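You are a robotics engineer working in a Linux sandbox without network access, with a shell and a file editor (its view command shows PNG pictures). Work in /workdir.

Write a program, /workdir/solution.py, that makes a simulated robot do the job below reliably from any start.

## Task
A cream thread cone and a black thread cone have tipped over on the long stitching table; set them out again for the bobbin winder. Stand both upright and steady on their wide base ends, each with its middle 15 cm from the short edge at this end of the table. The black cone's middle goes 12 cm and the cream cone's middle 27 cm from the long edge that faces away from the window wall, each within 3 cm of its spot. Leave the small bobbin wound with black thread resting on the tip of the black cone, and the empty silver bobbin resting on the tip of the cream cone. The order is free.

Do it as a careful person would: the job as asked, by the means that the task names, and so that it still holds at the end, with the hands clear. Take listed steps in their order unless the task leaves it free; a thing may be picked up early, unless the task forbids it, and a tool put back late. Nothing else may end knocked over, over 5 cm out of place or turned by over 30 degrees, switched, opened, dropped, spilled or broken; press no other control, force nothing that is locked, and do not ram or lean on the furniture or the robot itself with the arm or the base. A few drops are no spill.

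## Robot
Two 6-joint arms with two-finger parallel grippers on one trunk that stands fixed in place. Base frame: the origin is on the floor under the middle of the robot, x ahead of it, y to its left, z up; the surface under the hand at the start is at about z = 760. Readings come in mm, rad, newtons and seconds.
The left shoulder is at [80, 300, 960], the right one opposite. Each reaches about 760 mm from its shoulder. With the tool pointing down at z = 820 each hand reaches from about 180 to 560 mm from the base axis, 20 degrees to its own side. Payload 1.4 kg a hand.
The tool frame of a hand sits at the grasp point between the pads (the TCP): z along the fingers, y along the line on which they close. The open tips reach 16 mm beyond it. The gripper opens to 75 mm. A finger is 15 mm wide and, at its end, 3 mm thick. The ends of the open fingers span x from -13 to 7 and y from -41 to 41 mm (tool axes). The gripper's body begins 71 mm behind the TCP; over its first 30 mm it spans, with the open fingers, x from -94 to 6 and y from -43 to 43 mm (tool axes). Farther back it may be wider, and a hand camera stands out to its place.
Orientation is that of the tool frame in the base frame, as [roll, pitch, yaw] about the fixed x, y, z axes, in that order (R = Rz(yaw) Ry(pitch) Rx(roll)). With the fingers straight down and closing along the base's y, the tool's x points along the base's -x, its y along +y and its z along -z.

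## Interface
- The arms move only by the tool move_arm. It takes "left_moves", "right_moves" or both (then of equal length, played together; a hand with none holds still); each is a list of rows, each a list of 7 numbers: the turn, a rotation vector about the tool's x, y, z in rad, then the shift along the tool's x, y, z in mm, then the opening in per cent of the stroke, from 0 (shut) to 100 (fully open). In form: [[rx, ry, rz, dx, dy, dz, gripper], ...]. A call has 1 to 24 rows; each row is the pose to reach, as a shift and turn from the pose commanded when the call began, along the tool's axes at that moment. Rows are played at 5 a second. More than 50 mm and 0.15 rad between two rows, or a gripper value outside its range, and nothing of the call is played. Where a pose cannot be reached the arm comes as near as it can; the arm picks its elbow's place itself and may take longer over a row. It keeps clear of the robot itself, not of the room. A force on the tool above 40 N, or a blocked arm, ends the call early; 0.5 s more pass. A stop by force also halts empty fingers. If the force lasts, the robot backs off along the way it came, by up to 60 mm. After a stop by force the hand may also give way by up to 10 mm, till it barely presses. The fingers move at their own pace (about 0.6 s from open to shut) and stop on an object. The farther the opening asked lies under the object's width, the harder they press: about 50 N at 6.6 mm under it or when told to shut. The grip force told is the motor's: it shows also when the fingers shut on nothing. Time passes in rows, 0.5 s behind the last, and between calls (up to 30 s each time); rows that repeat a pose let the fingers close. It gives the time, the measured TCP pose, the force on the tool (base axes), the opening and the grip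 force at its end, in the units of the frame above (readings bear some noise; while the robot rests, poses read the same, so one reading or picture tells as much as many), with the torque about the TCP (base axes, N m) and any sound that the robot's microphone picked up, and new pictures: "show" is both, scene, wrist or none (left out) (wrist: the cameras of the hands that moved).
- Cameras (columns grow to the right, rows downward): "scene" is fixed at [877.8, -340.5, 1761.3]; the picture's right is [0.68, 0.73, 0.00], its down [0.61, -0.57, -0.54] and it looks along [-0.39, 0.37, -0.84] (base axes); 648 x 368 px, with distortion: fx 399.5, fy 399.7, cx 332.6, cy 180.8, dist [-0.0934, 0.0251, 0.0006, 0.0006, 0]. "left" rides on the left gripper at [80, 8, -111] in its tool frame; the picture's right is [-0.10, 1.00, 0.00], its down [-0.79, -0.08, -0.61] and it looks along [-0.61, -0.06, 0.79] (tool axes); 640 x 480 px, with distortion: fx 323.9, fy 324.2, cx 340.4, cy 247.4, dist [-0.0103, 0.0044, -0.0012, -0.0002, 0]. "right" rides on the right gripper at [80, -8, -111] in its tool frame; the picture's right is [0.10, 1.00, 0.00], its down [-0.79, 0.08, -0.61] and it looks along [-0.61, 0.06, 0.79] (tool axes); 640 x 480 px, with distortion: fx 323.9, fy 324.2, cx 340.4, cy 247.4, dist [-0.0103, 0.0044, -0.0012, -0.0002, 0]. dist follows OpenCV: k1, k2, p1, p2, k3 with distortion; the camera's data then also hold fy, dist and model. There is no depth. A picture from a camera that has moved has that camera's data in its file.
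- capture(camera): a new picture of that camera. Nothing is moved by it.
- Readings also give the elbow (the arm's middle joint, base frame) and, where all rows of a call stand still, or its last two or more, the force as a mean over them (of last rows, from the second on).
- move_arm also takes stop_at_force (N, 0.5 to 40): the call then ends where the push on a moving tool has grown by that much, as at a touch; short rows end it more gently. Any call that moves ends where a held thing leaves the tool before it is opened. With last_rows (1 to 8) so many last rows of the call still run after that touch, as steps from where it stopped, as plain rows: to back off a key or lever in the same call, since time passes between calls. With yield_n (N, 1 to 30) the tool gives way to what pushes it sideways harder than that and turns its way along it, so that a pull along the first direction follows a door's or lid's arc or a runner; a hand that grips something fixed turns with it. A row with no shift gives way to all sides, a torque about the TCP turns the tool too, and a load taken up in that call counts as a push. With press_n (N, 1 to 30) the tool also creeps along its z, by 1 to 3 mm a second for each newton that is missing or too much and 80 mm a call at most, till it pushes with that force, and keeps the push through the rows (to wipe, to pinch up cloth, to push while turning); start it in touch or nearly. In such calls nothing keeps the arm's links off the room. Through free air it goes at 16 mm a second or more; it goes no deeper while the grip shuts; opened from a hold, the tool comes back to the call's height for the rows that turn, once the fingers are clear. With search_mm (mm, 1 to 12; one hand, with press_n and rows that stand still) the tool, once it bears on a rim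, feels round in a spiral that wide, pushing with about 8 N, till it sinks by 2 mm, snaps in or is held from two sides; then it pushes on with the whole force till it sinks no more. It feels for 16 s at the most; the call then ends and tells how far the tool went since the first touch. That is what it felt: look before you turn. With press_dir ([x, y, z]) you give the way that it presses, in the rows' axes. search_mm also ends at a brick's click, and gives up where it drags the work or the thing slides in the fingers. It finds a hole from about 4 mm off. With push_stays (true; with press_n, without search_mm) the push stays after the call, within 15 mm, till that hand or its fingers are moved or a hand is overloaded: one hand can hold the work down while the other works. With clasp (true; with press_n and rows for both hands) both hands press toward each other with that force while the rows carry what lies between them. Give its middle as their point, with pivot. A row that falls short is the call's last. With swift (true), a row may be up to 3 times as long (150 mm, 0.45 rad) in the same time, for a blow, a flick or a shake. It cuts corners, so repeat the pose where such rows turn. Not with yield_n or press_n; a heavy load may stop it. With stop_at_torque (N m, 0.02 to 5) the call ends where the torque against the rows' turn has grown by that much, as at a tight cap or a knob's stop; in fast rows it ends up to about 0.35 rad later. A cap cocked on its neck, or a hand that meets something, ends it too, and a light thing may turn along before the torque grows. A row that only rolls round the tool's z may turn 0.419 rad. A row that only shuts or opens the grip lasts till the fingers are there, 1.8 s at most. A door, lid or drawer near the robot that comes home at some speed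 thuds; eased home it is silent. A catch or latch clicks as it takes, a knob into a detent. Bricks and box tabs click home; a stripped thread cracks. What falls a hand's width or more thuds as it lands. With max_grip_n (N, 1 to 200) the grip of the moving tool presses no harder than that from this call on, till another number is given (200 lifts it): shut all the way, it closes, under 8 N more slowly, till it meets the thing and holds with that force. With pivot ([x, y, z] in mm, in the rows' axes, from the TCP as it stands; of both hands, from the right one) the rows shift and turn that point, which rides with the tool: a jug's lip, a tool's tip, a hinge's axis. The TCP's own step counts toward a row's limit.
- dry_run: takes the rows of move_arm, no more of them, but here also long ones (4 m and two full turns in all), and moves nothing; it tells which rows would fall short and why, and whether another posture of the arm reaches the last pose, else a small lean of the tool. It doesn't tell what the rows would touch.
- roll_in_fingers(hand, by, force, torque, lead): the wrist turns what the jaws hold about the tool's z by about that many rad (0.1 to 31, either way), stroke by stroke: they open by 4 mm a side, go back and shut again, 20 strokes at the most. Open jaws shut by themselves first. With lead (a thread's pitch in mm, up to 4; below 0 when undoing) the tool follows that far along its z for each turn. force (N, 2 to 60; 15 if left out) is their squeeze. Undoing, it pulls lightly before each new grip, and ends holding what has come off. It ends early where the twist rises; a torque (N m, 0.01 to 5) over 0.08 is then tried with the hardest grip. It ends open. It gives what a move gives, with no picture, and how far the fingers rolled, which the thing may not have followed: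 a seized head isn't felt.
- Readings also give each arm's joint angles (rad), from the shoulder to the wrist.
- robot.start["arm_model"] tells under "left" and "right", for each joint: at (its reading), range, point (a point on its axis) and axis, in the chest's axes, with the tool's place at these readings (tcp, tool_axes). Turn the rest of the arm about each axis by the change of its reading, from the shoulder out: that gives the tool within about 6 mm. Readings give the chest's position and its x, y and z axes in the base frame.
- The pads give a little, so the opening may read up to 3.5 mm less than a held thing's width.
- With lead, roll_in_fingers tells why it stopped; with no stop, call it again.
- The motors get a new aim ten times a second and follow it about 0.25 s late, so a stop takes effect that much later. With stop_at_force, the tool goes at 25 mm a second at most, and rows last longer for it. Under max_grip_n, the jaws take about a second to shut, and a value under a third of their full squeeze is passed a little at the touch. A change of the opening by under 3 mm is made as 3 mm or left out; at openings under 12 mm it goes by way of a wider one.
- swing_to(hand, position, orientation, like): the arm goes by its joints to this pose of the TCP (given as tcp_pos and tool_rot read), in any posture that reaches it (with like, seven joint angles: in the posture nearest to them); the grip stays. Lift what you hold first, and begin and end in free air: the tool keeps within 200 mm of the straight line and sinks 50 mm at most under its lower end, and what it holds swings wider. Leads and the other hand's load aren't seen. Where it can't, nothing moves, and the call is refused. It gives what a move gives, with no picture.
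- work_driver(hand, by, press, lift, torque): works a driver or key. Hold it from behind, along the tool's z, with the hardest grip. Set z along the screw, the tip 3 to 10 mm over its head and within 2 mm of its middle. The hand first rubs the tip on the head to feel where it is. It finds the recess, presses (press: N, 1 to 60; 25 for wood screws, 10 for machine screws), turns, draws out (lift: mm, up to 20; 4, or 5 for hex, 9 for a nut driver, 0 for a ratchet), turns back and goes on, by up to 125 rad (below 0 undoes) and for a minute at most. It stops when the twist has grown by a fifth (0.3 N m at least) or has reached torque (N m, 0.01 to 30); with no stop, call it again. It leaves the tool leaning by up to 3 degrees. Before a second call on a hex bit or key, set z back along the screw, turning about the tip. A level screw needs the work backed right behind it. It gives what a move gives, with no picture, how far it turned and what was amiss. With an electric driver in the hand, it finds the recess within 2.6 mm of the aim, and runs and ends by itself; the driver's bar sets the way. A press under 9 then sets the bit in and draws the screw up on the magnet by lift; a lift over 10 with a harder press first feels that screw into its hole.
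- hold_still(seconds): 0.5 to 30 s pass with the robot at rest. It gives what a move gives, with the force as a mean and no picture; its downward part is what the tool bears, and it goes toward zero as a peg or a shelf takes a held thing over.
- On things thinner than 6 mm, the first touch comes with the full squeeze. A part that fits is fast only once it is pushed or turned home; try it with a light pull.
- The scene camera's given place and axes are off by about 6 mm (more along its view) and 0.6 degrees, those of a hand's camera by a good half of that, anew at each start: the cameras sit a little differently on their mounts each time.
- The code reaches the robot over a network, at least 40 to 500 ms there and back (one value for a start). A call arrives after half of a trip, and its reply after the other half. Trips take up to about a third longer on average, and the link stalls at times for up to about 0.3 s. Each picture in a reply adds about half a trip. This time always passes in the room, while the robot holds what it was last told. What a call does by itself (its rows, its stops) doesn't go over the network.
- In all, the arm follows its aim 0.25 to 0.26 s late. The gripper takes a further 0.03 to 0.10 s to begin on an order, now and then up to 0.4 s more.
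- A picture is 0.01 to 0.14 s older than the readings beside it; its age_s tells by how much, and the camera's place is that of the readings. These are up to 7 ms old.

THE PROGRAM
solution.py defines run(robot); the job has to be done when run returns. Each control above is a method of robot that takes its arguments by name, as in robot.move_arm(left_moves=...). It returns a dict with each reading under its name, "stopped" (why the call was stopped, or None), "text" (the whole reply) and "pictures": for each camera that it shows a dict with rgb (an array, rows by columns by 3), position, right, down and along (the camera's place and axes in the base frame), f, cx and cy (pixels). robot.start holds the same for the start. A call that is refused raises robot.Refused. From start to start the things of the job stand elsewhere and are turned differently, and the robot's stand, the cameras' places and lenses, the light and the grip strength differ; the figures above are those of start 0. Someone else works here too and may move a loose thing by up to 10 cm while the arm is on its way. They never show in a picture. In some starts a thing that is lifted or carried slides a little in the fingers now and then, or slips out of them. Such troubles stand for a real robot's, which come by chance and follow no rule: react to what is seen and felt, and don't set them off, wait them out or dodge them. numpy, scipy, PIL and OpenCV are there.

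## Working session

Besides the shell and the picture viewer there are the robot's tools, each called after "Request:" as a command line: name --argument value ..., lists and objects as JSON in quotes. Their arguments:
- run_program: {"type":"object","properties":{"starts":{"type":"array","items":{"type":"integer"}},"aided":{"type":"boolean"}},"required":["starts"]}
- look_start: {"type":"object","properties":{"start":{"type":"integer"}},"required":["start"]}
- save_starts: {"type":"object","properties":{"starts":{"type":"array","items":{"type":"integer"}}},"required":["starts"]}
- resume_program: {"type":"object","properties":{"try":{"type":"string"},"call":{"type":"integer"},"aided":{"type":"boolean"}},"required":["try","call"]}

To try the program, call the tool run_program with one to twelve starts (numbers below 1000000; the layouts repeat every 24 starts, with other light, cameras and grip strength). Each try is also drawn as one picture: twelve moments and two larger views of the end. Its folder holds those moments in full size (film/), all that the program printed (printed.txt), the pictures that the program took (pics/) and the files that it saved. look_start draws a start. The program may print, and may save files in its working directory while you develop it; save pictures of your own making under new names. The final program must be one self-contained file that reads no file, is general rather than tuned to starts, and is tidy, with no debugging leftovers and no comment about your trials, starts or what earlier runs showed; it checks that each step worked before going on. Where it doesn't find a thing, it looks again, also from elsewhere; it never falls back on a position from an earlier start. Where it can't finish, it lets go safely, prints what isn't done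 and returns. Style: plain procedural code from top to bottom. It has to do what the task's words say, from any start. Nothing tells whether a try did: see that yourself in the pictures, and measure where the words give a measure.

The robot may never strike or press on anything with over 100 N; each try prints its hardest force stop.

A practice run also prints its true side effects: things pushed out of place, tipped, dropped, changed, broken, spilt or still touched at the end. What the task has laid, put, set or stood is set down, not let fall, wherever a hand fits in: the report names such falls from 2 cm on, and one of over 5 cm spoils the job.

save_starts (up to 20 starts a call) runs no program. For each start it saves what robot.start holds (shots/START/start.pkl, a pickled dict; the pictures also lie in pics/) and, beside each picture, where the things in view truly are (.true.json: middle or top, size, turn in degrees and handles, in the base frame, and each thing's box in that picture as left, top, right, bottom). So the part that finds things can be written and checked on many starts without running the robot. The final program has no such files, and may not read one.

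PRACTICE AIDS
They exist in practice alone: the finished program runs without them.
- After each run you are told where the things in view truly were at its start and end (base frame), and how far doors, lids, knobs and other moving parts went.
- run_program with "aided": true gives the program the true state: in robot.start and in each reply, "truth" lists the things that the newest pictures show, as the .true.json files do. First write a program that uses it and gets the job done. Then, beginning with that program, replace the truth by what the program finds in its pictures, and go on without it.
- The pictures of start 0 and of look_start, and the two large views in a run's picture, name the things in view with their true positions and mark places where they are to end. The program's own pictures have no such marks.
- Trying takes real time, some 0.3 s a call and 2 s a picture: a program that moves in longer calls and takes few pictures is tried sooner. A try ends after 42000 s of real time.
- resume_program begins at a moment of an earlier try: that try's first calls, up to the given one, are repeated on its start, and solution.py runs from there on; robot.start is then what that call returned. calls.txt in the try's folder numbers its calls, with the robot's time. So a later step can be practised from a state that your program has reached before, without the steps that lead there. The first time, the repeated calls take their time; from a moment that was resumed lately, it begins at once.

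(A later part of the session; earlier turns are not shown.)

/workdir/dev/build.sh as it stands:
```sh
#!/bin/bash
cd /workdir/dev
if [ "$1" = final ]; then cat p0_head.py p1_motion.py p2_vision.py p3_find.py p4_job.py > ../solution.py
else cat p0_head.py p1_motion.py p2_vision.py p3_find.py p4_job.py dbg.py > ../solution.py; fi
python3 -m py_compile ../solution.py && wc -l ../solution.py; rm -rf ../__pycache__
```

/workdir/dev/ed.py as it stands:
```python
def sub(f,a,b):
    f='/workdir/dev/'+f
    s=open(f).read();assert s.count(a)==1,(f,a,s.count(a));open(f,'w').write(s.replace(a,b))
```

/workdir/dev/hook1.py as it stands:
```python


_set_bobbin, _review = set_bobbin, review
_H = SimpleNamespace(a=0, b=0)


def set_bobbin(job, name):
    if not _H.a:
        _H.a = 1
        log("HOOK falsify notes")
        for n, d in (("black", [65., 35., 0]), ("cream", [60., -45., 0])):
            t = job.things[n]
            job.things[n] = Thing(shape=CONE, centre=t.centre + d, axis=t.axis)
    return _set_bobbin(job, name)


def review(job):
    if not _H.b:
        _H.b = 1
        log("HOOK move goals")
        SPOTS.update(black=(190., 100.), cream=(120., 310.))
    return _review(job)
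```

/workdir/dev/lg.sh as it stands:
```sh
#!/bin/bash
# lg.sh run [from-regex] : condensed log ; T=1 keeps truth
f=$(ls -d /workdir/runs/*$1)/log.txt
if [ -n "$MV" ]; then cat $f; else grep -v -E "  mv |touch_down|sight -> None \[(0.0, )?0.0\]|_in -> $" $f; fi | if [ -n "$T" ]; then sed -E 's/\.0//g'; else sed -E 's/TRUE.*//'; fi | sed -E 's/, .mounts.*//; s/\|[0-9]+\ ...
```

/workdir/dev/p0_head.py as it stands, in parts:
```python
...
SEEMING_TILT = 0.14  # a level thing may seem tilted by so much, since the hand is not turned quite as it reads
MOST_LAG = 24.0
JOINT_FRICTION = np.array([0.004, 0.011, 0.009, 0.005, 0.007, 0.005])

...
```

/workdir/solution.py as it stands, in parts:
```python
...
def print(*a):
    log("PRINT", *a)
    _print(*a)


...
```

```bash
cd /workdir/dev && cat p4_job.py; cat dbg.py
```

```text
# ---------------------------------------------------------------- choosing how to take and put down

def favoured_side(job, name):
    """Each new attempt comes from another side."""
    return LOOKING_SIDES[job.attempts[name] % len(LOOKING_SIDES)]


def grasps(thing, side):
    """The ways to take a thing: cost, place of the TCP, axes of the tool and opening of the fingers."""
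    all_round = np.radians(np.arange(-180, 180, 8))
    if thing.shape is not CONE:
        table_tilt = Rotation.from_rotvec(np.cross(UP, thing.axis)).as_matrix()
        leans = np.radians((-7, 0, 8, 15, 23, 30, 38, 45, 49))
        for heading, lean, opening in product(all_round, leans, (48.0, 38.0)):
            axes = table_tilt @ tool_axes(heading, lean)
            glare = 2.5 * max(np.sin(GLARE_HEADING) - np.sin(heading), 0.0)
            cost = max(1.2 * lean, 0.8 - 2.0 * lean) + 0.4 * abs(heading - side) + glare - opening / 30
            yield cost, thing.centre - axes @ BOBBIN_IN_TOOL, axes, opening
    elif stands(thing):
        for heading, lean in product(all_round, np.radians((15, 30))):
            yield lean + 0.4 * abs(heading - side), thing.centre + 20.0 * thing.axis, tool_axes(heading, lean), STROKE
    else:
        to_base = np.arctan2(-thing.axis[1], -thing.axis[0])
        leans, skews = np.radians((-45, -30, -15, 0, 15, 30, 45, 52)), np.radians((0, -8, 8, -15, 15))
        for flip, lean, skew, roll, opening in product((0.0, np.pi), leans, skews, (0.0, -0.3, 0.3), (STROKE, 66.0)):
            axes = Rotation.from_rotvec(roll * thing.axis).as_matrix() @ tool_axes(to_base + flip + skew, lean)
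            cost = max(0.5 * (0.8 - lean), 7.0 * (lean - 0.8)) + 2.0 * abs(skew) + 1.5 * abs(roll) - opening / 30
            yield cost, thing.centre + 14.0 * thing.axis + (3.0 + 12.0 * abs(roll)) * UP, axes, opening


def back_off(thing, axes):
    """From the grasp to where the hand hovers over a thing and sees it."""
    if thing.shape is not CONE:
        return 32.0 * UP - 14.0 * axes[:, 2]
    return 60.0 * UP - 20.0 * axes[:, 2] if stands(thing) else 40.0 * UP - 40.0 * axes[:, 2]


def least_room(job, name):
    """The clearance that is asked for; a thing that proves hard to get at is given less."""
    return max(AMPLE_ROOM - 4.0 * job.attempts[name], -8.0)


def free_places(job, hand, name, height, least):
    """Places out of the way, first those that are handy for this arm, have much room and keep it off the rail."""
    along, across = np.meshgrid(np.arange(70.0, 340.0, 45.0), np.arange(70.0, 480.0, 45.0))
    places, post, foot = on_table(job, along.ravel(), across.ravel(), height), on_table(job, *RAIL_POST), arm_foot(hand)
    keep_off = [spot(job, other) for other in SPOTS] + [post]
    keep_off += [thing.centre for other, thing in job.things.items() if other != name]
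    apart = np.min([level_distance(places, place) for place in keep_off], axis=0)
    past_post = np.abs(np.cross(unit((places - foot) * [1, 1, 0]), post - foot)[:, 2])
    costs = (np.square((level_distance(places, foot) - 410.0) / 130) - np.minimum(apart, 170.0) / 40
             + np.maximum(130.0 - past_post, 0.0) / 10)
    return [places[k] for k in np.argsort(costs) if apart[k] > least]


def releases(job, hand, name, load, axes, errand, least, headroom):
    """Poses of the tool that put its load down for this errand with at least this room: the best for each place.

    The errands are "spot" for a cone, "tip" for a bobbin, and "aside" or "anywhere" for either; there a cone may lie.
    """
    is_cone, axis, but = load.shape is CONE, axes @ load.axis, [name]
    if errand == "spot" or not is_cone:
        tilt = max(np.arccos(min(axis[2], 1.0)) - (0.0 if is_cone else SEEMING_TILT), 0.0)
        axes = Rotation.from_rotvec(unit(np.cross(axis, UP)) * tilt).as_matrix() @ axes
    if not is_cone:
        axes = axes @ turn("y", max(lean_of(axes) - np.radians(45.0), 0.0))  # keeps the camera off the table
    if errand in ROOM_ASIDE:
        height = -lowest(Thing(shape=load.shape, centre=np.zeros(3), axis=axes @ load.axis))
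        goals = free_places(job, hand, name, height, ROOM_ASIDE[errand])
    elif errand == "spot":
        goals = [spot(job, name)]
    elif CONE_OF[name] in job.done and lean_of(axes) < np.radians(35.0):
        goals, but = [seat_on(job.things[CONE_OF[name]])], [name, CONE_OF[name]]
    else:
        return
    around = obstacles(job, hand, but) + [0, 0, 0, 12.0 if errand in ROOM_ASIDE else 0.0]
    opening = STROKE if is_cone else 48.0
    for centre in goals:
        options = []
        for spin in np.radians(np.arange(0, 360, 8)):
            turned = turn("z", spin) @ axes
            place, pointing = centre - turned @ load.centre, turned @ load.axis
            room = room_at(job, hand, place + np.outer([0.0, 0.6, 1.0], headroom * UP), turned, opening, around, load)
            if room > least:
                if pointing[2] < 0.5:
                    askew = 3.0 * abs(np.arctan2(-pointing[1], -pointing[0]) - bearing(hand, centre))
                else:
                    askew = 0.4 * abs(heading_of(turned))
                options.append((askew - min(room, 30.0) / 20, place, turned))
        if options:
            yield min(options, key=lambda option: option[0])[1:]


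def plan_grasp(job, name, errands, hands):
    """The best grasp of a thing for the first of these errands that can be done, with ample room if any; else None."""
    thing, least, options, cut_off = job.things[name], least_room(job, name), [], set()
    for hand in hands:
        around = obstacles(job, hand, [name])
        for cost, place, axes, opening in grasps(thing, favoured_side(job, name)):
            way = [place + share * back_off(thing, axes) for share in (0.0, 0.4, 1.0)]
            room = room_at(job, hand, way, axes, opening, around)
            if room > least:
                cost += effort(job, hand, place, axes) - min(room, 10.0) / 15 - min(room, 25.0) / 40
                options.append(SimpleNamespace(cost=cost, room=room, hand=hand, place=place, axes=axes,
                                               opening=opening))
    for least, errand in product(sorted({AMPLE_ROOM, least}, reverse=True), errands):
        unfit = set()
        for grasp in sorted((grasp for grasp in options if grasp.room > least), key=lambda grasp: grasp.cost):
            hand, load = grasp.hand, in_tool(thing, grasp.place, grasp.axes)
            hold = (hand, round(np.arctan2(load.axis[0], load.axis[2]) / 0.12))
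            side = (hand, round(heading_of(grasp.axes) / 0.3))
            if hold in unfit or side in cut_off:
                continue
            if not any(releases(job, hand, name, load, grasp.axes, errand, least, 60.0)):
                unfit.add(hold)
                continue
            grasp.path = route(job, hand, grasp.place + back_off(thing, grasp.axes), grasp.axes, grasp.opening)
            if grasp.path is not None:
                return grasp
            cut_off.add(side)
    return None


# ---------------------------------------------------------------- taking and putting down

def forget(job, name):
    job.done.discard(name)
    if name in job.things:
        job.last_seen[name] = job.things.pop(name).centre


def neighbours(job, name):
    """The names of this thing and of those near it."""
    return {other for other, thing in job.things.items() if level_distance(thing.centre, job.things[name].centre) < 150}


def sight_again(job, view, name, radius):
    """Bring the note of a thing up to date from this picture."""
    thing = sight(view, job.things[name], radius)
    if thing is None:
        forget(job, name)
        raise Setback(f"the {TITLES[name]} is not where it was")
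    job.things[name] = thing
    return thing


def look_closely(job, name, side, hands):
    view = look_at(job, job.things[name].centre, max(side, GLARE_HEADING), OVER_CONES + 15.0, hands)
    if view is not None and name not in take_in(job, view):
        sight_again(job, view, name, 60.0)


def hover_over(job, name, errands):
    """Bring a hand over a thing, first high and then low, planning anew till what it sees agrees with its plan."""
    hand, hands = None, list(SIDE)
    for count in range(6):
        grasp, before = plan_grasp(job, name, errands, hands), job.things[name]
        if grasp is None and count == 0:
            look_closely(job, name, favoured_side(job, name), SIDE)
            continue
        if grasp is None:
            for other in neighbours(job, name) - job.done:
                forget(job, other)
            raise Setback(f"there is no room to take the {TITLES[name]}")
        if grasp.hand != hand:  # the hands see things in slightly other places, so they change places only once
            hand, hands = grasp.hand, hands if hand is None else [grasp.hand]
            look_closely(job, name, heading_of(grasp.axes), [hand])
            continue
        make_way(job, hand)
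        job.opening[hand] = grasp.opening
        go_along(job, hand, grasp.path)
        view = look(job, hand)
        for other in neighbours(job, name) - {name}:
            job.things[other] = sight(view, job.things[other], 25.0) or job.things[other]
        thing = sight_again(job, view, name, 35.0)
        grasp.place = grasp.place + thing.centre - before.centre
        room = room_at(job, hand, [grasp.place], grasp.axes, grasp.opening, obstacles(job, hand, [name]))
        if (level_distance(thing.centre, before.centre) < 22.0 and room > least_room(job, name) - count
                and (thing.shape is not CONE or thing.axis @ before.axis > np.cos(0.12))):
            return grasp
    raise Setback(f"the {TITLES[name]} is somewhere else at each look")


def reach_round(job, name, grasp):
    """Lower the open fingers round a thing, till their camera shows it between them; a bobbin's go onto the table."""
    hand, axes, thing = grasp.hand, grasp.axes, job.things[name]
    offset, is_cone = grasp.place - thing.centre, thing.shape is CONE
    job.opening[hand] = grasp.opening
    for count in range(5):
        glide(job, hand, thing.centre + offset + 0.45 * back_off(thing, axes), axes, within=4.0)
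        if count == 0:
            thing = sight_again(job, look(job, hand), name, 20.0)
        if is_cone:
            glide(job, hand, thing.centre + offset, axes, within=4.0)
        else:
            touch_down(job, hand, thing.centre + offset, axes)
        view, (place, reached) = look(job, hand), read_pose(job, hand)
        thing = sight_again(job, view, name, 20.0)
        if thing.shape is SOME_BOBBIN:  # its size is not known, but it rests where the fingers touch
            end = FINGER_END + [0, grasp.opening / 2, 0]
            touch = min(place + np.vstack([end, end * [1, -1, 1]]) @ reached.T, key=thing.axis.dot)
            thing.centre = onto_plane(view, thing.centre, touch + SOME_BOBBIN[-1, 0] * thing.axis, thing.axis)
        miss = np.abs(turn("z", -heading_of(axes)) @ (thing.centre + offset - place))
        if np.all(miss < ([12.0, 8.0, 15.0] if is_cone else [4.0 + 0.5 * count, 6.0, 6.0 + count])):
            return thing
    raise Setback(f"the fingers do not get round the {TITLES[name]}")


def name_by_feel(job, name, width):
    """Which bobbin is in the fingers; if it is the other one, their notes change places."""
    felt = "empty" if width > BETWEEN_BOBBINS else "wound"
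    if felt == name or felt in job.done:
        return name
    for notes in (job.things, job.last_seen):
        notes.pop(name, None)
        if felt in notes:
            notes[name] = notes.pop(felt)
    return felt


def pick_up(job, name, errands):
    """Take a thing and lift it a little; gives the hand that holds it."""
    grasp = hover_over(job, name, errands)
    hand, thing, is_cone = grasp.hand, reach_round(job, name, grasp), name in SPOTS
    relax(job, hand)
    forget(job, name)
    set_fingers(job, hand, 0.0, max_grip_n=40.0 if is_cone else 20.0)
    width = job.reply[hand + "_opening"]
    if not (40.0 < width < 62.0 if is_cone else 20.0 < width < 28.0):
        raise Setback(f"the fingers missed the {TITLES[name]}")
    job.held = name if is_cone else name_by_feel(job, name, width)
    load = in_tool(thing, *read_pose(job, hand))
    job.load[hand] = Thing(shape=BOBBINS.get(job.held, CONE), centre=load.centre * [1, 0, 1], axis=load.axis)
    rise(job, hand, 45.0 if is_cone else 28.0)
    check_load(job, hand)
    return hand


def check_load(job, hand):
    """Make sure that the load is still held, and see how it sits in the fingers now; gives the picture."""
    if job.reply[hand + "_opening"] < 10.0:
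        raise Setback(f"the {TITLES[job.held]} has slipped out")
    view, (place, axes) = look(job, hand), read_pose(job, hand)
    load, loose = placed(job.load[hand], place, axes), np.array([6.0, 6.0, 6.0, 0.1, 0.1, 0.1])
    fits = [fit(view, load, loose)]
    if fits[0].score < 0.5:
        step = 4.0 if load.shape is CONE else 2.0
        swung = Rotation.from_rotvec(np.outer(np.arange(-0.5, 0.51, 0.1), axes[:, 1])).apply(load.axis)
        fits += search(view, load.shape, grid_round(load.centre, 5 * step, step, axes.T[::2]), swung, step, 2, loose)
    fits[0].score += 0.05
    seen = max(fits, key=lambda thing: thing.score)
    if seen.score > CONE_MATCH:
        job.load[hand] = in_tool(seen, place, axes)
    return view


def carry(job, hand, errand):
    """Bring the load over its place for this errand; gives the pose that puts it down, or None if there is none."""
    least, headroom = least_room(job, job.held) - 4.0, 45.0 if job.held in SPOTS else 35.0
    for place, axes in releases(job, hand, job.held, job.load[hand], job.aim[hand][1], errand, least, headroom):
        path = route(job, hand, place + headroom * UP, axes, job.opening[hand])
        if path is not None:
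            go_along(job, hand, path)
            check_load(job, hand)
            return place, axes
    return None


def let_go(job, hand):
    """Open the fingers round what has been set down and lift them off it.

    They leave a bobbin only just open: their ends may rest on the cone's tip and would drag it along.
    """
    relax(job, hand)
    thing = placed(job.load[hand], *read_pose(job, hand))
    is_cone = thing.shape is CONE
    job.things[job.held] = thing if is_cone else Thing(shape=SOME_BOBBIN, centre=thing.centre, axis=UP)
    job.held = job.load[hand] = None
    set_fingers(job, hand, STROKE if is_cone else job.reply[hand + "_opening"] + 7.0)
    if not is_cone:
        rise(job, hand, 12.0)
        job.opening[hand] = 48.0
    rise(job, hand, 80.0 if is_cone else 30.0)


def lower_to_table(job, hand):
    place, axes = read_pose(job, hand)
    place = place - (lowest(placed(job.load[hand], place, axes)) - TABLE_Z) * UP
    touch_down(job, hand, place, axes)


def put_aside(job, hand):
    if not any(carry(job, hand, errand) for errand in ROOM_ASIDE):
        raise Setback(f"there is no free place for the {TITLES[job.held]}")
    lower_to_table(job, hand)
    let_go(job, hand)


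def recover(job):
    """After a setback: set down what is still held, free the fingers and lift the hands."""
    def put_down(job, hand):
        if job.held in SPOTS:
            rise(job, hand, 25.0)
            check_load(job, hand)
        else:
            rise_over_cones(job, hand)
            hunt_lost(job, SPOTS)
        put_aside(job, hand)

    def set_down_here(job, hand):
        lower_to_table(job, hand)
        let_go(job, hand)

    def draw_back(job, hand):
        if job.opening[hand] == 0.0 and job.reply[hand + "_opening"] > 10.0:
            set_fingers(job, hand, min(job.reply[hand + "_opening"] + 20.0, STROKE))
        job.load[hand] = None
        rise_over_cones(job, hand)

    for hand, step in product(SIDE, (put_down, put_down, set_down_here, draw_back)):
        if job.load[hand] is not None and job.reply[hand + "_opening"] < 10.0:
            job.last_seen[job.held] = read_pose(job, hand)[0] * [1, 1, 0] + TABLE_Z * UP
            job.load[hand] = None
        if step is draw_back or job.load[hand] is not None:
            try:
                step(job, hand)
            except Setback as trouble:
                print(f"While drawing back: {trouble}.")
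    job.held = None


# ---------------------------------------------------------------- the job

def off_spot(job, name, cone):
    return level_distance(cone.centre, spot(job, name))


def check_cone(job, name, hand=None):
    """See from a hand that a cone stands, and that it is the right one."""
    for view in views_of(job, name, hand):
        cone = sight(view, job.things[name], 60.0)
        if cone is not None and stands(cone) and cone_name(view, cone) in (name, None):
            job.things[name] = cone
            return
    forget(job, name)
    raise Setback(f"the {TITLES[name]} does not stand where it was put")


def check_spot(job, name, allowed):
    """A standing cone is done when an overview shows it on its spot; if none shows it, the hand's word counts."""
    job.done.discard(name)
    cone, shown = job.things[name], place_in_overview(job, name)
    shift_spots(job, cone.centre, shown)
    miss = off_spot(job, name, cone) if shown is None else level_distance(shown, on_table(job, *SPOTS[name]))
    if miss > (2 * allowed if shown is None else allowed):
        job.misplaced[name] = shown
        raise Setback(f"the {TITLES[name]} stands {miss:.0f} mm off its spot")
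    job.done.add(name)


def check_bobbin(job, name, hand=None):
    """A bobbin is done when a hand's camera shows it well on its cone's tip."""
    stood = False
    for view in views_of(job, CONE_OF[name], hand):
        cone = sight(view, job.things[CONE_OF[name]], 60.0)
        stood = stood or cone is not None
        bobbin = cone and bobbin_on_tip(view, cone, name)
        if bobbin is not None:
            job.things.update({CONE_OF[name]: cone, name: bobbin})
            forget(job, name)
            job.done.add(name)
            return
    forget(job, name)
    if stood:
        raise Setback(f"the {TITLES[name]} does not rest on the tip")
    job.done.add(name)  # it may have gone along; it is looked for when the cone is back on its spot
    forget(job, CONE_OF[name])
    raise Setback(f"the {TITLES[CONE_OF[name]]} is not where it was")


def set_cone(job, name):
    """Stand a cone on its spot, once the bobbins that it would crowd are out of the way."""
    if stands(job.things[name]) and off_spot(job, name, job.things[name]) < 70.0 and name not in job.misplaced:
        return check_spot(job, name, 17.0)
    for _ in CONE_OF:
        crowding = [other for other in CONE_OF if other in job.things.keys() - job.done
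                    and off_spot(job, name, job.things[other]) < 115.0]
        if crowding and job.attempts[name] < 4:
            put_aside(job, pick_up(job, crowding[0], ["aside"]))
    hand = pick_up(job, name, ["spot", "aside"] if job.attempts[name] else ["spot"])
    spot_is_known = shift_spots(job, job.last_seen[name], job.misplaced.pop(name, None))
    for tries_left in (2, 1, 0):
        pose = carry(job, hand, "spot")
        if pose is None:
            return put_aside(job, hand)
        touch_down(job, hand, spot(job, name) - pose[1] @ job.load[hand].centre, pose[1])
        cone = placed(job.load[hand], *read_pose(job, hand))
        if not spot_is_known:
            shift_spots(job, cone.centre, place_in_scene(job, cone))
        if off_spot(job, name, cone) < 11.0 or not tries_left:
            break
        rise(job, hand, 40.0)
    let_go(job, hand)
    check_cone(job, name, hand)
    check_spot(job, name, 17.0)


def place_over_tip(job, hand, height=None):
    """Where the tool has to be for the held bobbin to rest on the middle of its cone's tip, as its camera sees both.

    height is that of the tool when the bobbin bore on the tip, which is surer than the picture's depth.
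    """
    view, (place, axes) = check_load(job, hand), read_pose(job, hand)
    bobbin = placed(job.load[hand], place, axes)
    cover(view, balls(bobbin.centre, 13.5))
    seat = seat_on(sight_again(job, view, CONE_OF[job.held], 40.0))
    if height is not None:
        seat = onto_plane(view, seat, bobbin.centre + (height - place[2]) * UP, UP)
    return place + seat - bobbin.centre


def set_bobbin(job, name):
    """Rest a bobbin on its cone's tip; one that has to be taken awkwardly is first put where it is handier."""
    hand = pick_up(job, name, ["tip", "aside"])
    name = job.held
    pose = carry(job, hand, "tip")
    if pose is None:
        return put_aside(job, hand)
    place, axes = place_over_tip(job, hand), pose[1]
    glide(job, hand, place + 12.0 * UP, axes, within=2.5)
    place = place_over_tip(job, hand)
    glide(job, hand, place + 6.0 * UP, axes, within=2.0)
    touch_down(job, hand, place, axes)
    height = read_pose(job, hand)[0][2] - 0.5
    for allowed in (3.0, 3.0, 3.5, 4.0, 5.0, 6.0):
        relax(job, hand)  # pressed, the cone leans
        place, reached = place_over_tip(job, hand, height), read_pose(job, hand)[0]
        if level_distance(place, reached) < allowed and abs(reached[2] - height) < allowed:
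            let_go(job, hand)
            return check_bobbin(job, name, hand)
        rise(job, hand, 8.0)
        glide(job, hand, place + 6.0 * UP, axes, within=2.0)
        glide(job, hand, place - 1.0 * UP, axes, pace=7.0)
    raise Setback(f"the {TITLES[name]} does not come onto the middle of the tip")


def review(job):
    """See that all that was done still holds."""
    for name, cone in CONE_OF.items():
        if name in job.done and cone in job.done:
            check_bobbin(job, name)
        elif cone in job.done:
            check_cone(job, cone)
    for name in SPOTS:
        if name in job.done:
            check_spot(job, name, 24.0)


def next_thing(job):
    """The cones come first, and a bobbin only when its cone stands; None when nothing more can be done."""
    waiting = [name for name in TITLES if name not in job.done and job.attempts[name] < MOST_ATTEMPTS
               and (name in SPOTS or CONE_OF[name] in job.done)]
    return min(waiting, key=lambda name: (name not in SPOTS, job.attempts[name], name not in job.things), default=None)


def attend_to(job, name):
    hunt_lost(job, TITLES)
    if name not in job.things and not hunt(job, name):
        job.attempts[name] = MOST_ATTEMPTS
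        raise Setback(f"the {TITLES[name]} is nowhere to be seen")
    try:
        (set_cone if name in SPOTS else set_bobbin)(job, name)
    finally:
        job.attempts[name] += 1


def try_to(job, step, *arguments):
    try:
        step(job, *arguments)
    except (Setback, job.robot.Refused) as trouble:
        print(f"Setback: {trouble}.")
        recover(job)
        return False
    return True


def run(robot):
    job = SimpleNamespace(
        robot=robot, reply=robot.start, aim={}, rest={}, opening=dict.fromkeys(SIDE, STROKE), load=dict.fromkeys(SIDE),
        held=None, mount_errors={hand: [] for hand in SIDE}, spot_shift=np.zeros(3), corner=None, table_axes=None,
        rail=np.zeros((0, 4)), clutter={}, things={}, last_seen={}, misplaced={}, done=set(),
        attempts=dict.fromkeys(TITLES, 0))
    for hand in SIDE:
        job.aim[hand] = read_pose(job, hand)
        job.rest[hand] = np.array([250.0, job.aim[hand][0][1], 940.0])
    try_to(job, find_table)
    if job.corner is None:
        print("Not done: the table is not to be seen, so nothing was moved.")
        return
    try_to(job, survey)
    for _ in range(4):
        while (name := next_thing(job)) is not None:
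            if not try_to(job, attend_to, name):
                try_to(job, review)
        if try_to(job, review):
            break
    try_to(job, park_both)
    for name, title in TITLES.items():
        if not {name, CONE_OF.get(name, name)} <= job.done:
            print(f"Not done: the {title} is not in its place.")


import pickle, time, copy
np.set_printoptions(precision=1, suppress=True, linewidth=220)
_D = SimpleNamespace(n=0, job=None, t0=time.time(), truth=None, fits=[])
_print = print


def log(*a):
    with open("log.txt", "a") as f:
        _print((f"[{_D.job.reply['time_s']:.0f}|{time.time() - _D.t0:.0f}] " if _D.job else "") + " ".join(map(str, a)).replace("np.float64", "").replace("array", ""), file=f)


def print(*a):
    log("PRINT", *a)
    _print(*a)


def _s(t):
    if t is None:
        return "None"
    return f"({getattr(t, 'score', 0):.2f} {t.centre} ax {(100 * t.axis).round().astype(int)})"


def _wrap(name, before=None, after=None):
    f = globals()[name]

    def g(*a, **k):
        if hasattr(a[0], "robot"):
            _D.job = a[0]
        if before:
            log(name, before(*a, **k))
        r = f(*a, **k)
        if after:
            log(name, "->", after(r, *a, **k))
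        return r
    globals()[name] = g


_follow = follow


def follow(job, hand, poses, pace=30.0, **o):
    _D.job = job
    try:
        _follow(job, hand, poses, pace, **o)
    finally:
        r = job.reply
        ex = {a: b for a, b in r.items() if not a.startswith(("left_", "right_", "chest", "left joints", "right joints")) and a not in ("pictures", "truth", "text", "taken", "time_s", "stopped")}
        p, R = read_pose(job, hand)
        log("      mv", hand, len(poses), "at", p, "defl", p - job.aim[hand][0], "F", r[hand + "_force"], "q2 %.2f" % joints_for(hand, p, R)[2], "op", r[hand + "_opening"], r[hand + "_grasp_force"], ("EXTRA", ex) if ex else "")


_look = look


def look(job, camera):
    _D.job = job
    robot, got = job.robot, {}
    smalls = []

    def capture(camera):
        got["r"] = robot.capture(camera=camera)
        smalls.append(cv2.resize(np.asarray(got["r"]["pictures"][camera]["rgb"], np.float32).mean(2), (160, 120), interpolation=cv2.INTER_AREA))
        return got["r"]
    job.robot = SimpleNamespace(capture=capture, hold_still=robot.hold_still)
    try:
        view = _look(job, camera)
    finally:
        job.robot = robot
    import inspect
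    tag = [f.function for f in inspect.stack(0)[1:7] if f.function not in ("g", "look_at", "look_from", "views_of", "place_in_overview")][0]
    state = {k: v for k, v in vars(job).items() if k != "robot"}
    state["reply"] = {k: v for k, v in job.reply.items() if k not in ("pictures", "arm_model", "truth")}
    v = {k: x for k, x in vars(view).items() if k not in ("edges", "rgb", "hidden", "glare")}
    pickle.dump(dict(job=state, view=v, rgb=cv2.imencode(".png", view.rgb)[1], hidden=cv2.imencode(".png", view.hidden)[1], truth=got["r"].get("truth")), open(f"v{_D.n:03d}_{camera}_{tag}.pkl", "wb"))
    log(f"  LOOK {_D.n} {camera} {tag}", [int(100 * np.percentile(np.abs(a / a.mean() - b / b.mean()), 99)) for a, b in zip(smalls, smalls[1:])], "TRUE " + "; ".join(f"{t['name'][:6]} {t['centre']} {t['tilt']}" for t in got["r"]["truth"] if "centre" in t and ('cone' in t['name'] or 'bobbin' in t['name'])) if got["r"].get("truth") else "")
    _D.n += 1
    _D.fits = []
    return view


_wrap("table_in", after=lambda r, v: r and (r[0], np.degrees(r[1][0, 1])))
_wrap("cones_in", after=lambda r, v, *a: " ".join(_s(t) + str(cone_name(v, t)) for t in r if t.score > .25))
_wrap("bobbins_in", after=lambda r, v, *a: " ".join(_s(t) for t in r))
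_wrap("place_over_tip", after=lambda r, job, h, height=None: (height, r - read_pose(job, h)[0]))
_wrap("reach_round", after=lambda r, job, n, g: _s(in_tool(r, *read_pose(job, g.hand))))
_wrap("name_by_feel", after=lambda r, job, n, w: (n, w, r))
_fit = fit


def fit(view, guess, loose):
    _D.fits.append(_fit(view, guess, loose))
    return _D.fits[-1]


_wrap("take_in", after=lambda r, job, v: (list(r), "clutter", len(job.clutter["hand"]) // 4, "mounts", {h: len(m) for h, m in job.mount_errors.items()}))
_wrap("sight", after=lambda r, v, t, rad: _s(r) + (f" moved {r.centre - t.centre}" if r else f" {[round(t.score, 2) for t in _D.fits[-3:]]}"))
_wrap("bobbin_on_tip", after=lambda r, v, c, n: _s(r) + (f" off {r.centre - seat_on(c)}" if r else ""))
_wrap("plan_grasp", after=lambda g, job, n, e, hs: g and f"{n} {e} {g.hand} cost {g.cost:.2f} {g.place} head {np.degrees(heading_of(g.axes)):.0f} lean {np.degrees(np.arccos(-g.axes[2, 2])):.0f} op {g.opening} room {room_at(job, g.hand, [g.place], g.axes, g.opening, obstacles(job, g.hand, [n])):.0f}")
_wrap("carry", after=lambda r, job, h, e: r and f"{e} {r[0]} head {np.degrees(heading_of(r[1])):.0f} lean {np.degrees(np.arccos(-r[1][2, 2])):.0f}")
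_wrap("check_load", after=lambda r, job, h: (_s(job.load[h]), [round(t.score, 2) for t in _D.fits]))
_wrap("set_right", after=lambda r, job, v: (r, v.position))
_wrap("shift_spots", after=lambda r, job, a, b: (r, "shift", job.spot_shift, b is not None and {n: (b - on_table(job, *SPOTS[n]))[:2] for n in SPOTS if level_distance(b, on_table(job, *SPOTS[n])) < 80}))
for _n in ("attend_to", "hunt", "pick_up", "put_aside", "let_go", "recover", "review", "touch_down", "check_cone", "check_bobbin", "check_spot"):
    _wrap(_n, before=lambda job, *a: "=== " + " ".join(str(x) for x in a if not isinstance(x, np.ndarray)))
_run = run


def run(robot):
    try:
        _run(robot)
    finally:
        log("END", _D.job.done, _D.job.attempts)
```

```bash
cd /workdir/dev && ./build.sh && cat hook1.py >> ../solution.py && python3 -m py_compile ../solution.py; rm -rf ../__pycache__; ls /workdir/runs | tail -3
```

```text
1821 ../solution.py
035_start412
035_start418
035_start431
```

Request:
run_program --starts '[418,394,412]' --aided true

```text
start 418: the program ran to its end; ended at 491 s after 328 calls; force stops 0; side effects: none; picture: runs/036_start418/film.png
truly, at the start (base frame, mm): thread cone middle [683.0, 0.0, 787.0], turned -90.0 degrees; thread cone middle [684.0, 115.0, 787.0], turned -90.0 degrees; empty bobbin middle [623.0, -82.0, 766.0], turned -25.0 degrees; bobbin middle [514.0, 167.0, 765.0], turned 100.0 degrees
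truly, at the end (base frame, mm): thread cone middle [417.0, -111.0, 822.0], turned -85.0 degrees; thread cone middle [484.0, 100.0, 822.0], turned -57.0 degrees; empty bobbin middle [419.0, -110.0, 891.0], turned -86.0 degrees; bobbin middle [486.0, 98.0, 890.0], turned 77.0 degrees
Setback: the cream cone is not where it was.
Setback: the black cone stands 44 mm off its spot.
Setback: the cream cone stands 60 mm off its spot.

start 394: the program ran to its end; ended at 529 s after 317 calls; force stops 0; side effects: none; picture: runs/036_start394/film.png
truly, at the start (base frame, mm): thread cone middle [683.0, 0.0, 787.0], turned -90.0 degrees; thread cone middle [684.0, 115.0, 787.0], turned -90.0 degrees; empty bobbin middle [623.0, -82.0, 766.0], turned -25.0 degrees; bobbin middle [514.0, 167.0, 765.0], turned 100.0 degrees
truly, at the end (base frame, mm): thread cone middle [423.0, -124.0, 822.0], turned -164.0 degrees; thread cone middle [480.0, 101.0, 822.0], turned -58.0 degrees; empty bobbin middle [421.0, -122.0, 891.0], turned -57.0 degrees; bobbin middle [480.0, 101.0, 890.0], turned -146.0 degrees
Setback: a cone that stood on its spot has been moved.
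Setback: the cream cone does not stand where it was put.
Setback: the black cone stands 49 mm off its spot.
Setback: there is no room to take the empty bobbin.
Setback: there is no room to take the empty bobbin.

start 412: the program ran to its end; ended at 474 s after 328 calls; force stops 0; side effects: none; picture: runs/036_start412/film.png
truly, at the start (base frame, mm): thread cone middle [633.0, -50.0, 787.0], turned -90.0 degrees; thread cone middle [634.0, 65.0, 787.0], turned -90.0 degrees; empty bobbin middle [629.0, -115.0, 766.0], turned -167.0 degrees; bobbin middle [607.0, 28.0, 765.0], turned -9.0 degrees
truly, at the end (base frame, mm): thread cone middle [372.0, -144.0, 822.0], turned -129.0 degrees; thread cone middle [440.0, 51.0, 822.0], turned -72.0 degrees; empty bobbin middle [374.0, -142.0, 891.0], turned 171.0 degrees; bobbin middle [440.0, 50.0, 890.0], turned -18.0 degrees
Setback: the black cone stands 18 mm off its spot.
Setback: the cream cone is not where it was.
While drawing back: a cone that stood on its spot has been moved.
```

```bash
cd /workdir/dev; ls /workdir/runs | tail -4; for s in 418 394 412; do echo ==== $s; ./lg.sh 036_start$s HOOK 2>/dev/null | grep -E "PRINT|HOOK|===|END" | cut -c1-140; done
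```

```text
035_start431
036_start394
036_start412
036_start418
==== 418
[147] HOOK falsify notes
[147] pick_up === wound ['tip', 'aside']
[180] PRINT Setback: the cream cone is not where it was.
[180] recover === 
[180] hunt === cream
[184] put_aside === right
[197] let_go === right
[205] HOOK move goals
[205] review === 
[205] check_cone === black
[218] check_spot === black 24.0
[228] PRINT Setback: the black cone stands 44 mm off its spot.
[228] recover === 
[228] attend_to === black
[228] pick_up === black ['spot', 'aside']
[265] let_go === left
[270] check_cone === black left
[270] check_spot === black 17.0
[279] attend_to === cream
[279] check_spot === cream 17.0
[283] PRINT Setback: the cream cone stands 60 mm off its spot.
[283] recover === 
[283] review === 
[283] check_cone === black
[292] check_spot === black 24.0
[302] attend_to === cream
[302] pick_up === cream ['spot', 'aside']
[333] let_go === right
[338] check_cone === cream right
[338] check_spot === cream 17.0
[343] attend_to === empty
[343] pick_up === empty ['tip', 'aside']
[395] let_go === right
[400] check_bobbin === empty right
[400] attend_to === wound
[400] pick_up === wound ['tip', 'aside']
[458] let_go === left
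[464] check_bobbin === wound left
[464] review === 
[464] check_bobbin === wound
[468] check_bobbin === empty
[478] check_spot === black 24.0
[482] check_spot === cream 24.0
[491] END {'empty', 'wound', 'black', 'cream'} {'black': 2, 'cream': 3, 'wound': 2, 'empty': 1}
==== 394
[136] HOOK falsify notes
[136] pick_up === wound ['tip', 'aside']
[142] PRINT Setback: a cone that stood on its spot has been moved.
[142] recover === 
[142] HOOK move goals
[142] review === 
[142] check_cone === cream
[160] PRINT Setback: the cream cone does not stand where it was put.
[160] recover === 
[160] attend_to === black
[160] hunt === cream
[164] check_spot === black 17.0
[174] PRINT Setback: the black cone stands 49 mm off its spot.
[174] recover === 
[174] review === 
[174] attend_to === cream
[174] pick_up === cream ['spot', 'aside']
[208] let_go === right
[214] check_cone === cream right
[214] check_spot === cream 17.0
[219] attend_to === black
[219] pick_up === empty ['aside']
[228] PRINT Setback: there is no room to take the empty bobbin.
[228] recover === 
[234] review === 
[234] check_cone === cream
[241] check_spot === cream 24.0
[246] attend_to === black
[246] hunt === black
[263] pick_up === empty ['aside']
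[272] PRINT Setback: there is no room to take the empty bobbin.
[272] recover === 
[278] review === 
[278] check_cone === cream
[286] check_spot === cream 24.0
[290] attend_to === black
[290] hunt === black
[298] pick_up === black ['spot', 'aside']
[334] let_go === left
[339] check_cone === black left
[339] check_spot === black 17.0
[349] attend_to === empty
[349] pick_up === empty ['tip', 'aside']
[420] let_go === left
[426] check_bobbin === wound left
[426] attend_to === empty
[426] pick_up === empty ['tip', 'aside']
[483] let_go === right
[489] check_bobbin === empty right
[497] review === 
[497] check_bobbin === wound
[506] check_bobbin === empty
[516] check_spot === black 24.0
[521] check_spot === cream 24.0
[529] END {'cream', 'empty', 'black', 'wound'} {'black': 5, 'cream': 2, 'wound': 1, 'empty': 2}
==== 412
[81] HOOK move goals
[81] review === 
[81] attend_to === cream
[81] pick_up === cream ['spot']
[139] let_go === right
[144] check_cone === cream right
[144] check_spot === cream 17.0
[151] attend_to === black
[151] pick_up === black ['spot', 'aside']
[195] let_go === left
[200] check_cone === black left
[200] check_spot === black 17.0
[209] attend_to === wound
[209] HOOK falsify notes
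[209] pick_up === wound ['tip', 'aside']
[240] PRINT Setback: the cream cone is not where it was.
[240] recover === 
[240] hunt === cream
[244] PRINT While drawing back: a cone that stood on its spot has been moved.
[250] put_aside === right
[258] let_go === right
[265] review === 
[265] attend_to === cream
[265] check_spot === cream 17.0
[270] attend_to === black
[270] check_spot === black 17.0
[273] attend_to === empty
[273] pick_up === empty ['tip', 'aside']
[326] let_go === right
[332] check_bobbin === empty right
[332] attend_to === wound
[332] pick_up === wound ['tip', 'aside']
[378] put_aside === right
[389] let_go === right
[394] attend_to === wound
[394] pick_up === wound ['tip', 'aside']
[448] let_go === right
[453] check_bobbin === wound right
[453] review === 
[453] check_bobbin === wound
[457] check_bobbin === empty
[462] check_spot === black 24.0
[466] check_spot === cream 24.0
[474] END {'empty', 'wound', 'black', 'cream'} {'black': 3, 'cream': 2, 'wound': 3, 'empty': 1}
```

View /workdir/runs/036_start394/film.png

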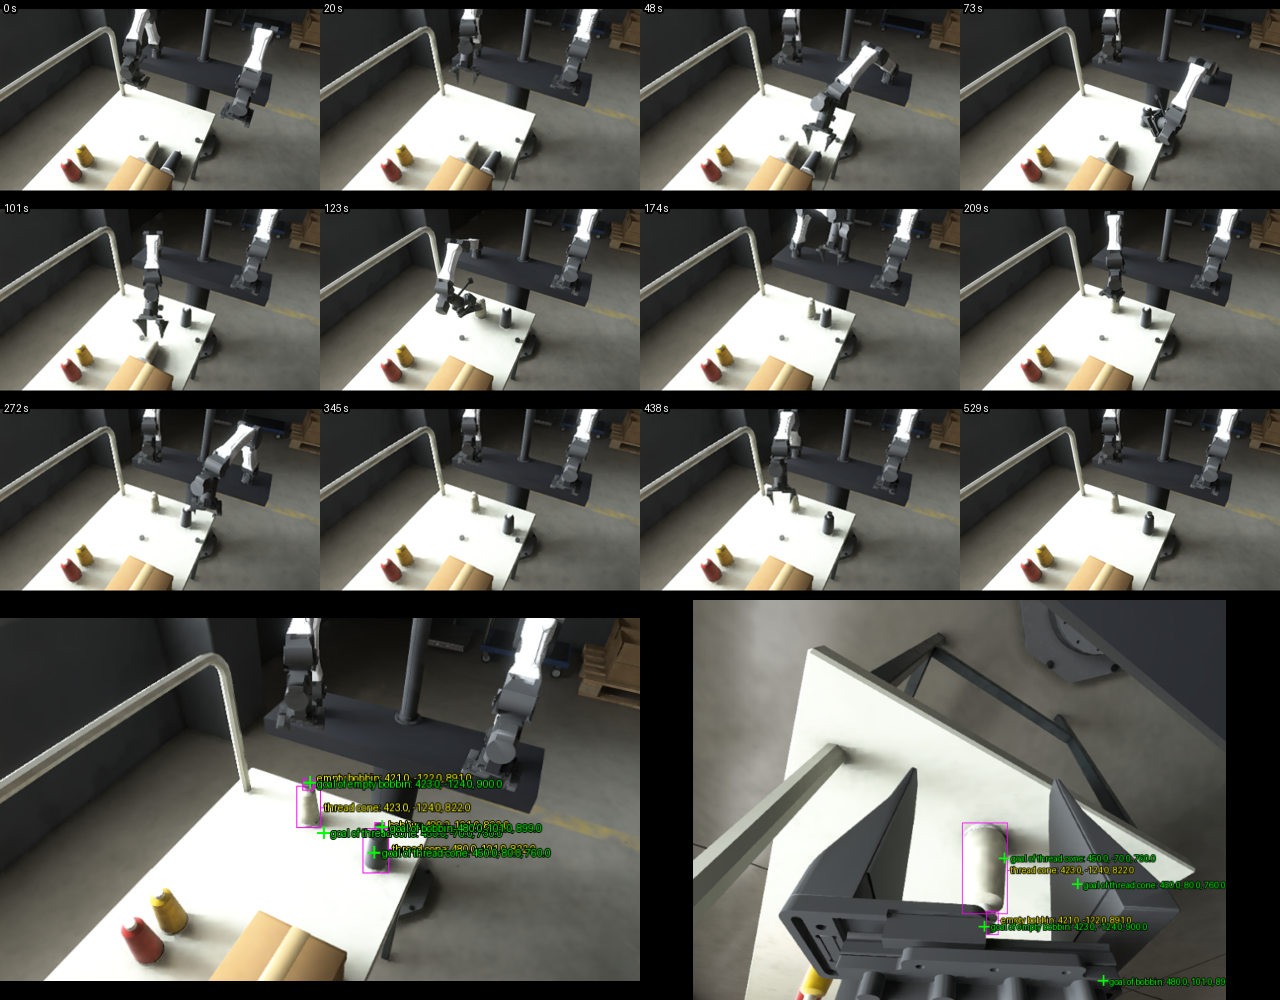

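```bash
cd /workdir/dev && mkdir -p old8 && cp p?_*.py old8/ && python3 - <<'E'
from ed import sub
sub('p0_head.py','MOST_LAG = 24.0\n','MOST_LAG = 24.0  # a free arm comes to rest nearer to its aim than this\n')
E
./build.sh final && cp ../solution.py final_037.py && awk 'length>120' ../solution.py | wc -l && python3 -m pyflakes ../solution.py 2>&1 | head; grep -n -E "open\(|pickle|truth|log\(|HOOK" ../solution.py; python3 - <<'E'
import re,ast
src=open('/workdir/solution.py').read()
t=ast.parse(src)
names=[n.name for n in t.body if isinstance(n,(ast.FunctionDef,ast.ClassDef))]+[x.id for n in t.body if isinstance(n,ast.Assign) for x in n.targets if isinstance(x,ast.Name)]
print("unused:",[n for n in names if len(re.findall(r'\b'+n+r'\b',src))<2])
E
```

```text
1707 ../solution.py
0
python3.13: No module named pyflakes
unused: ['run']
```

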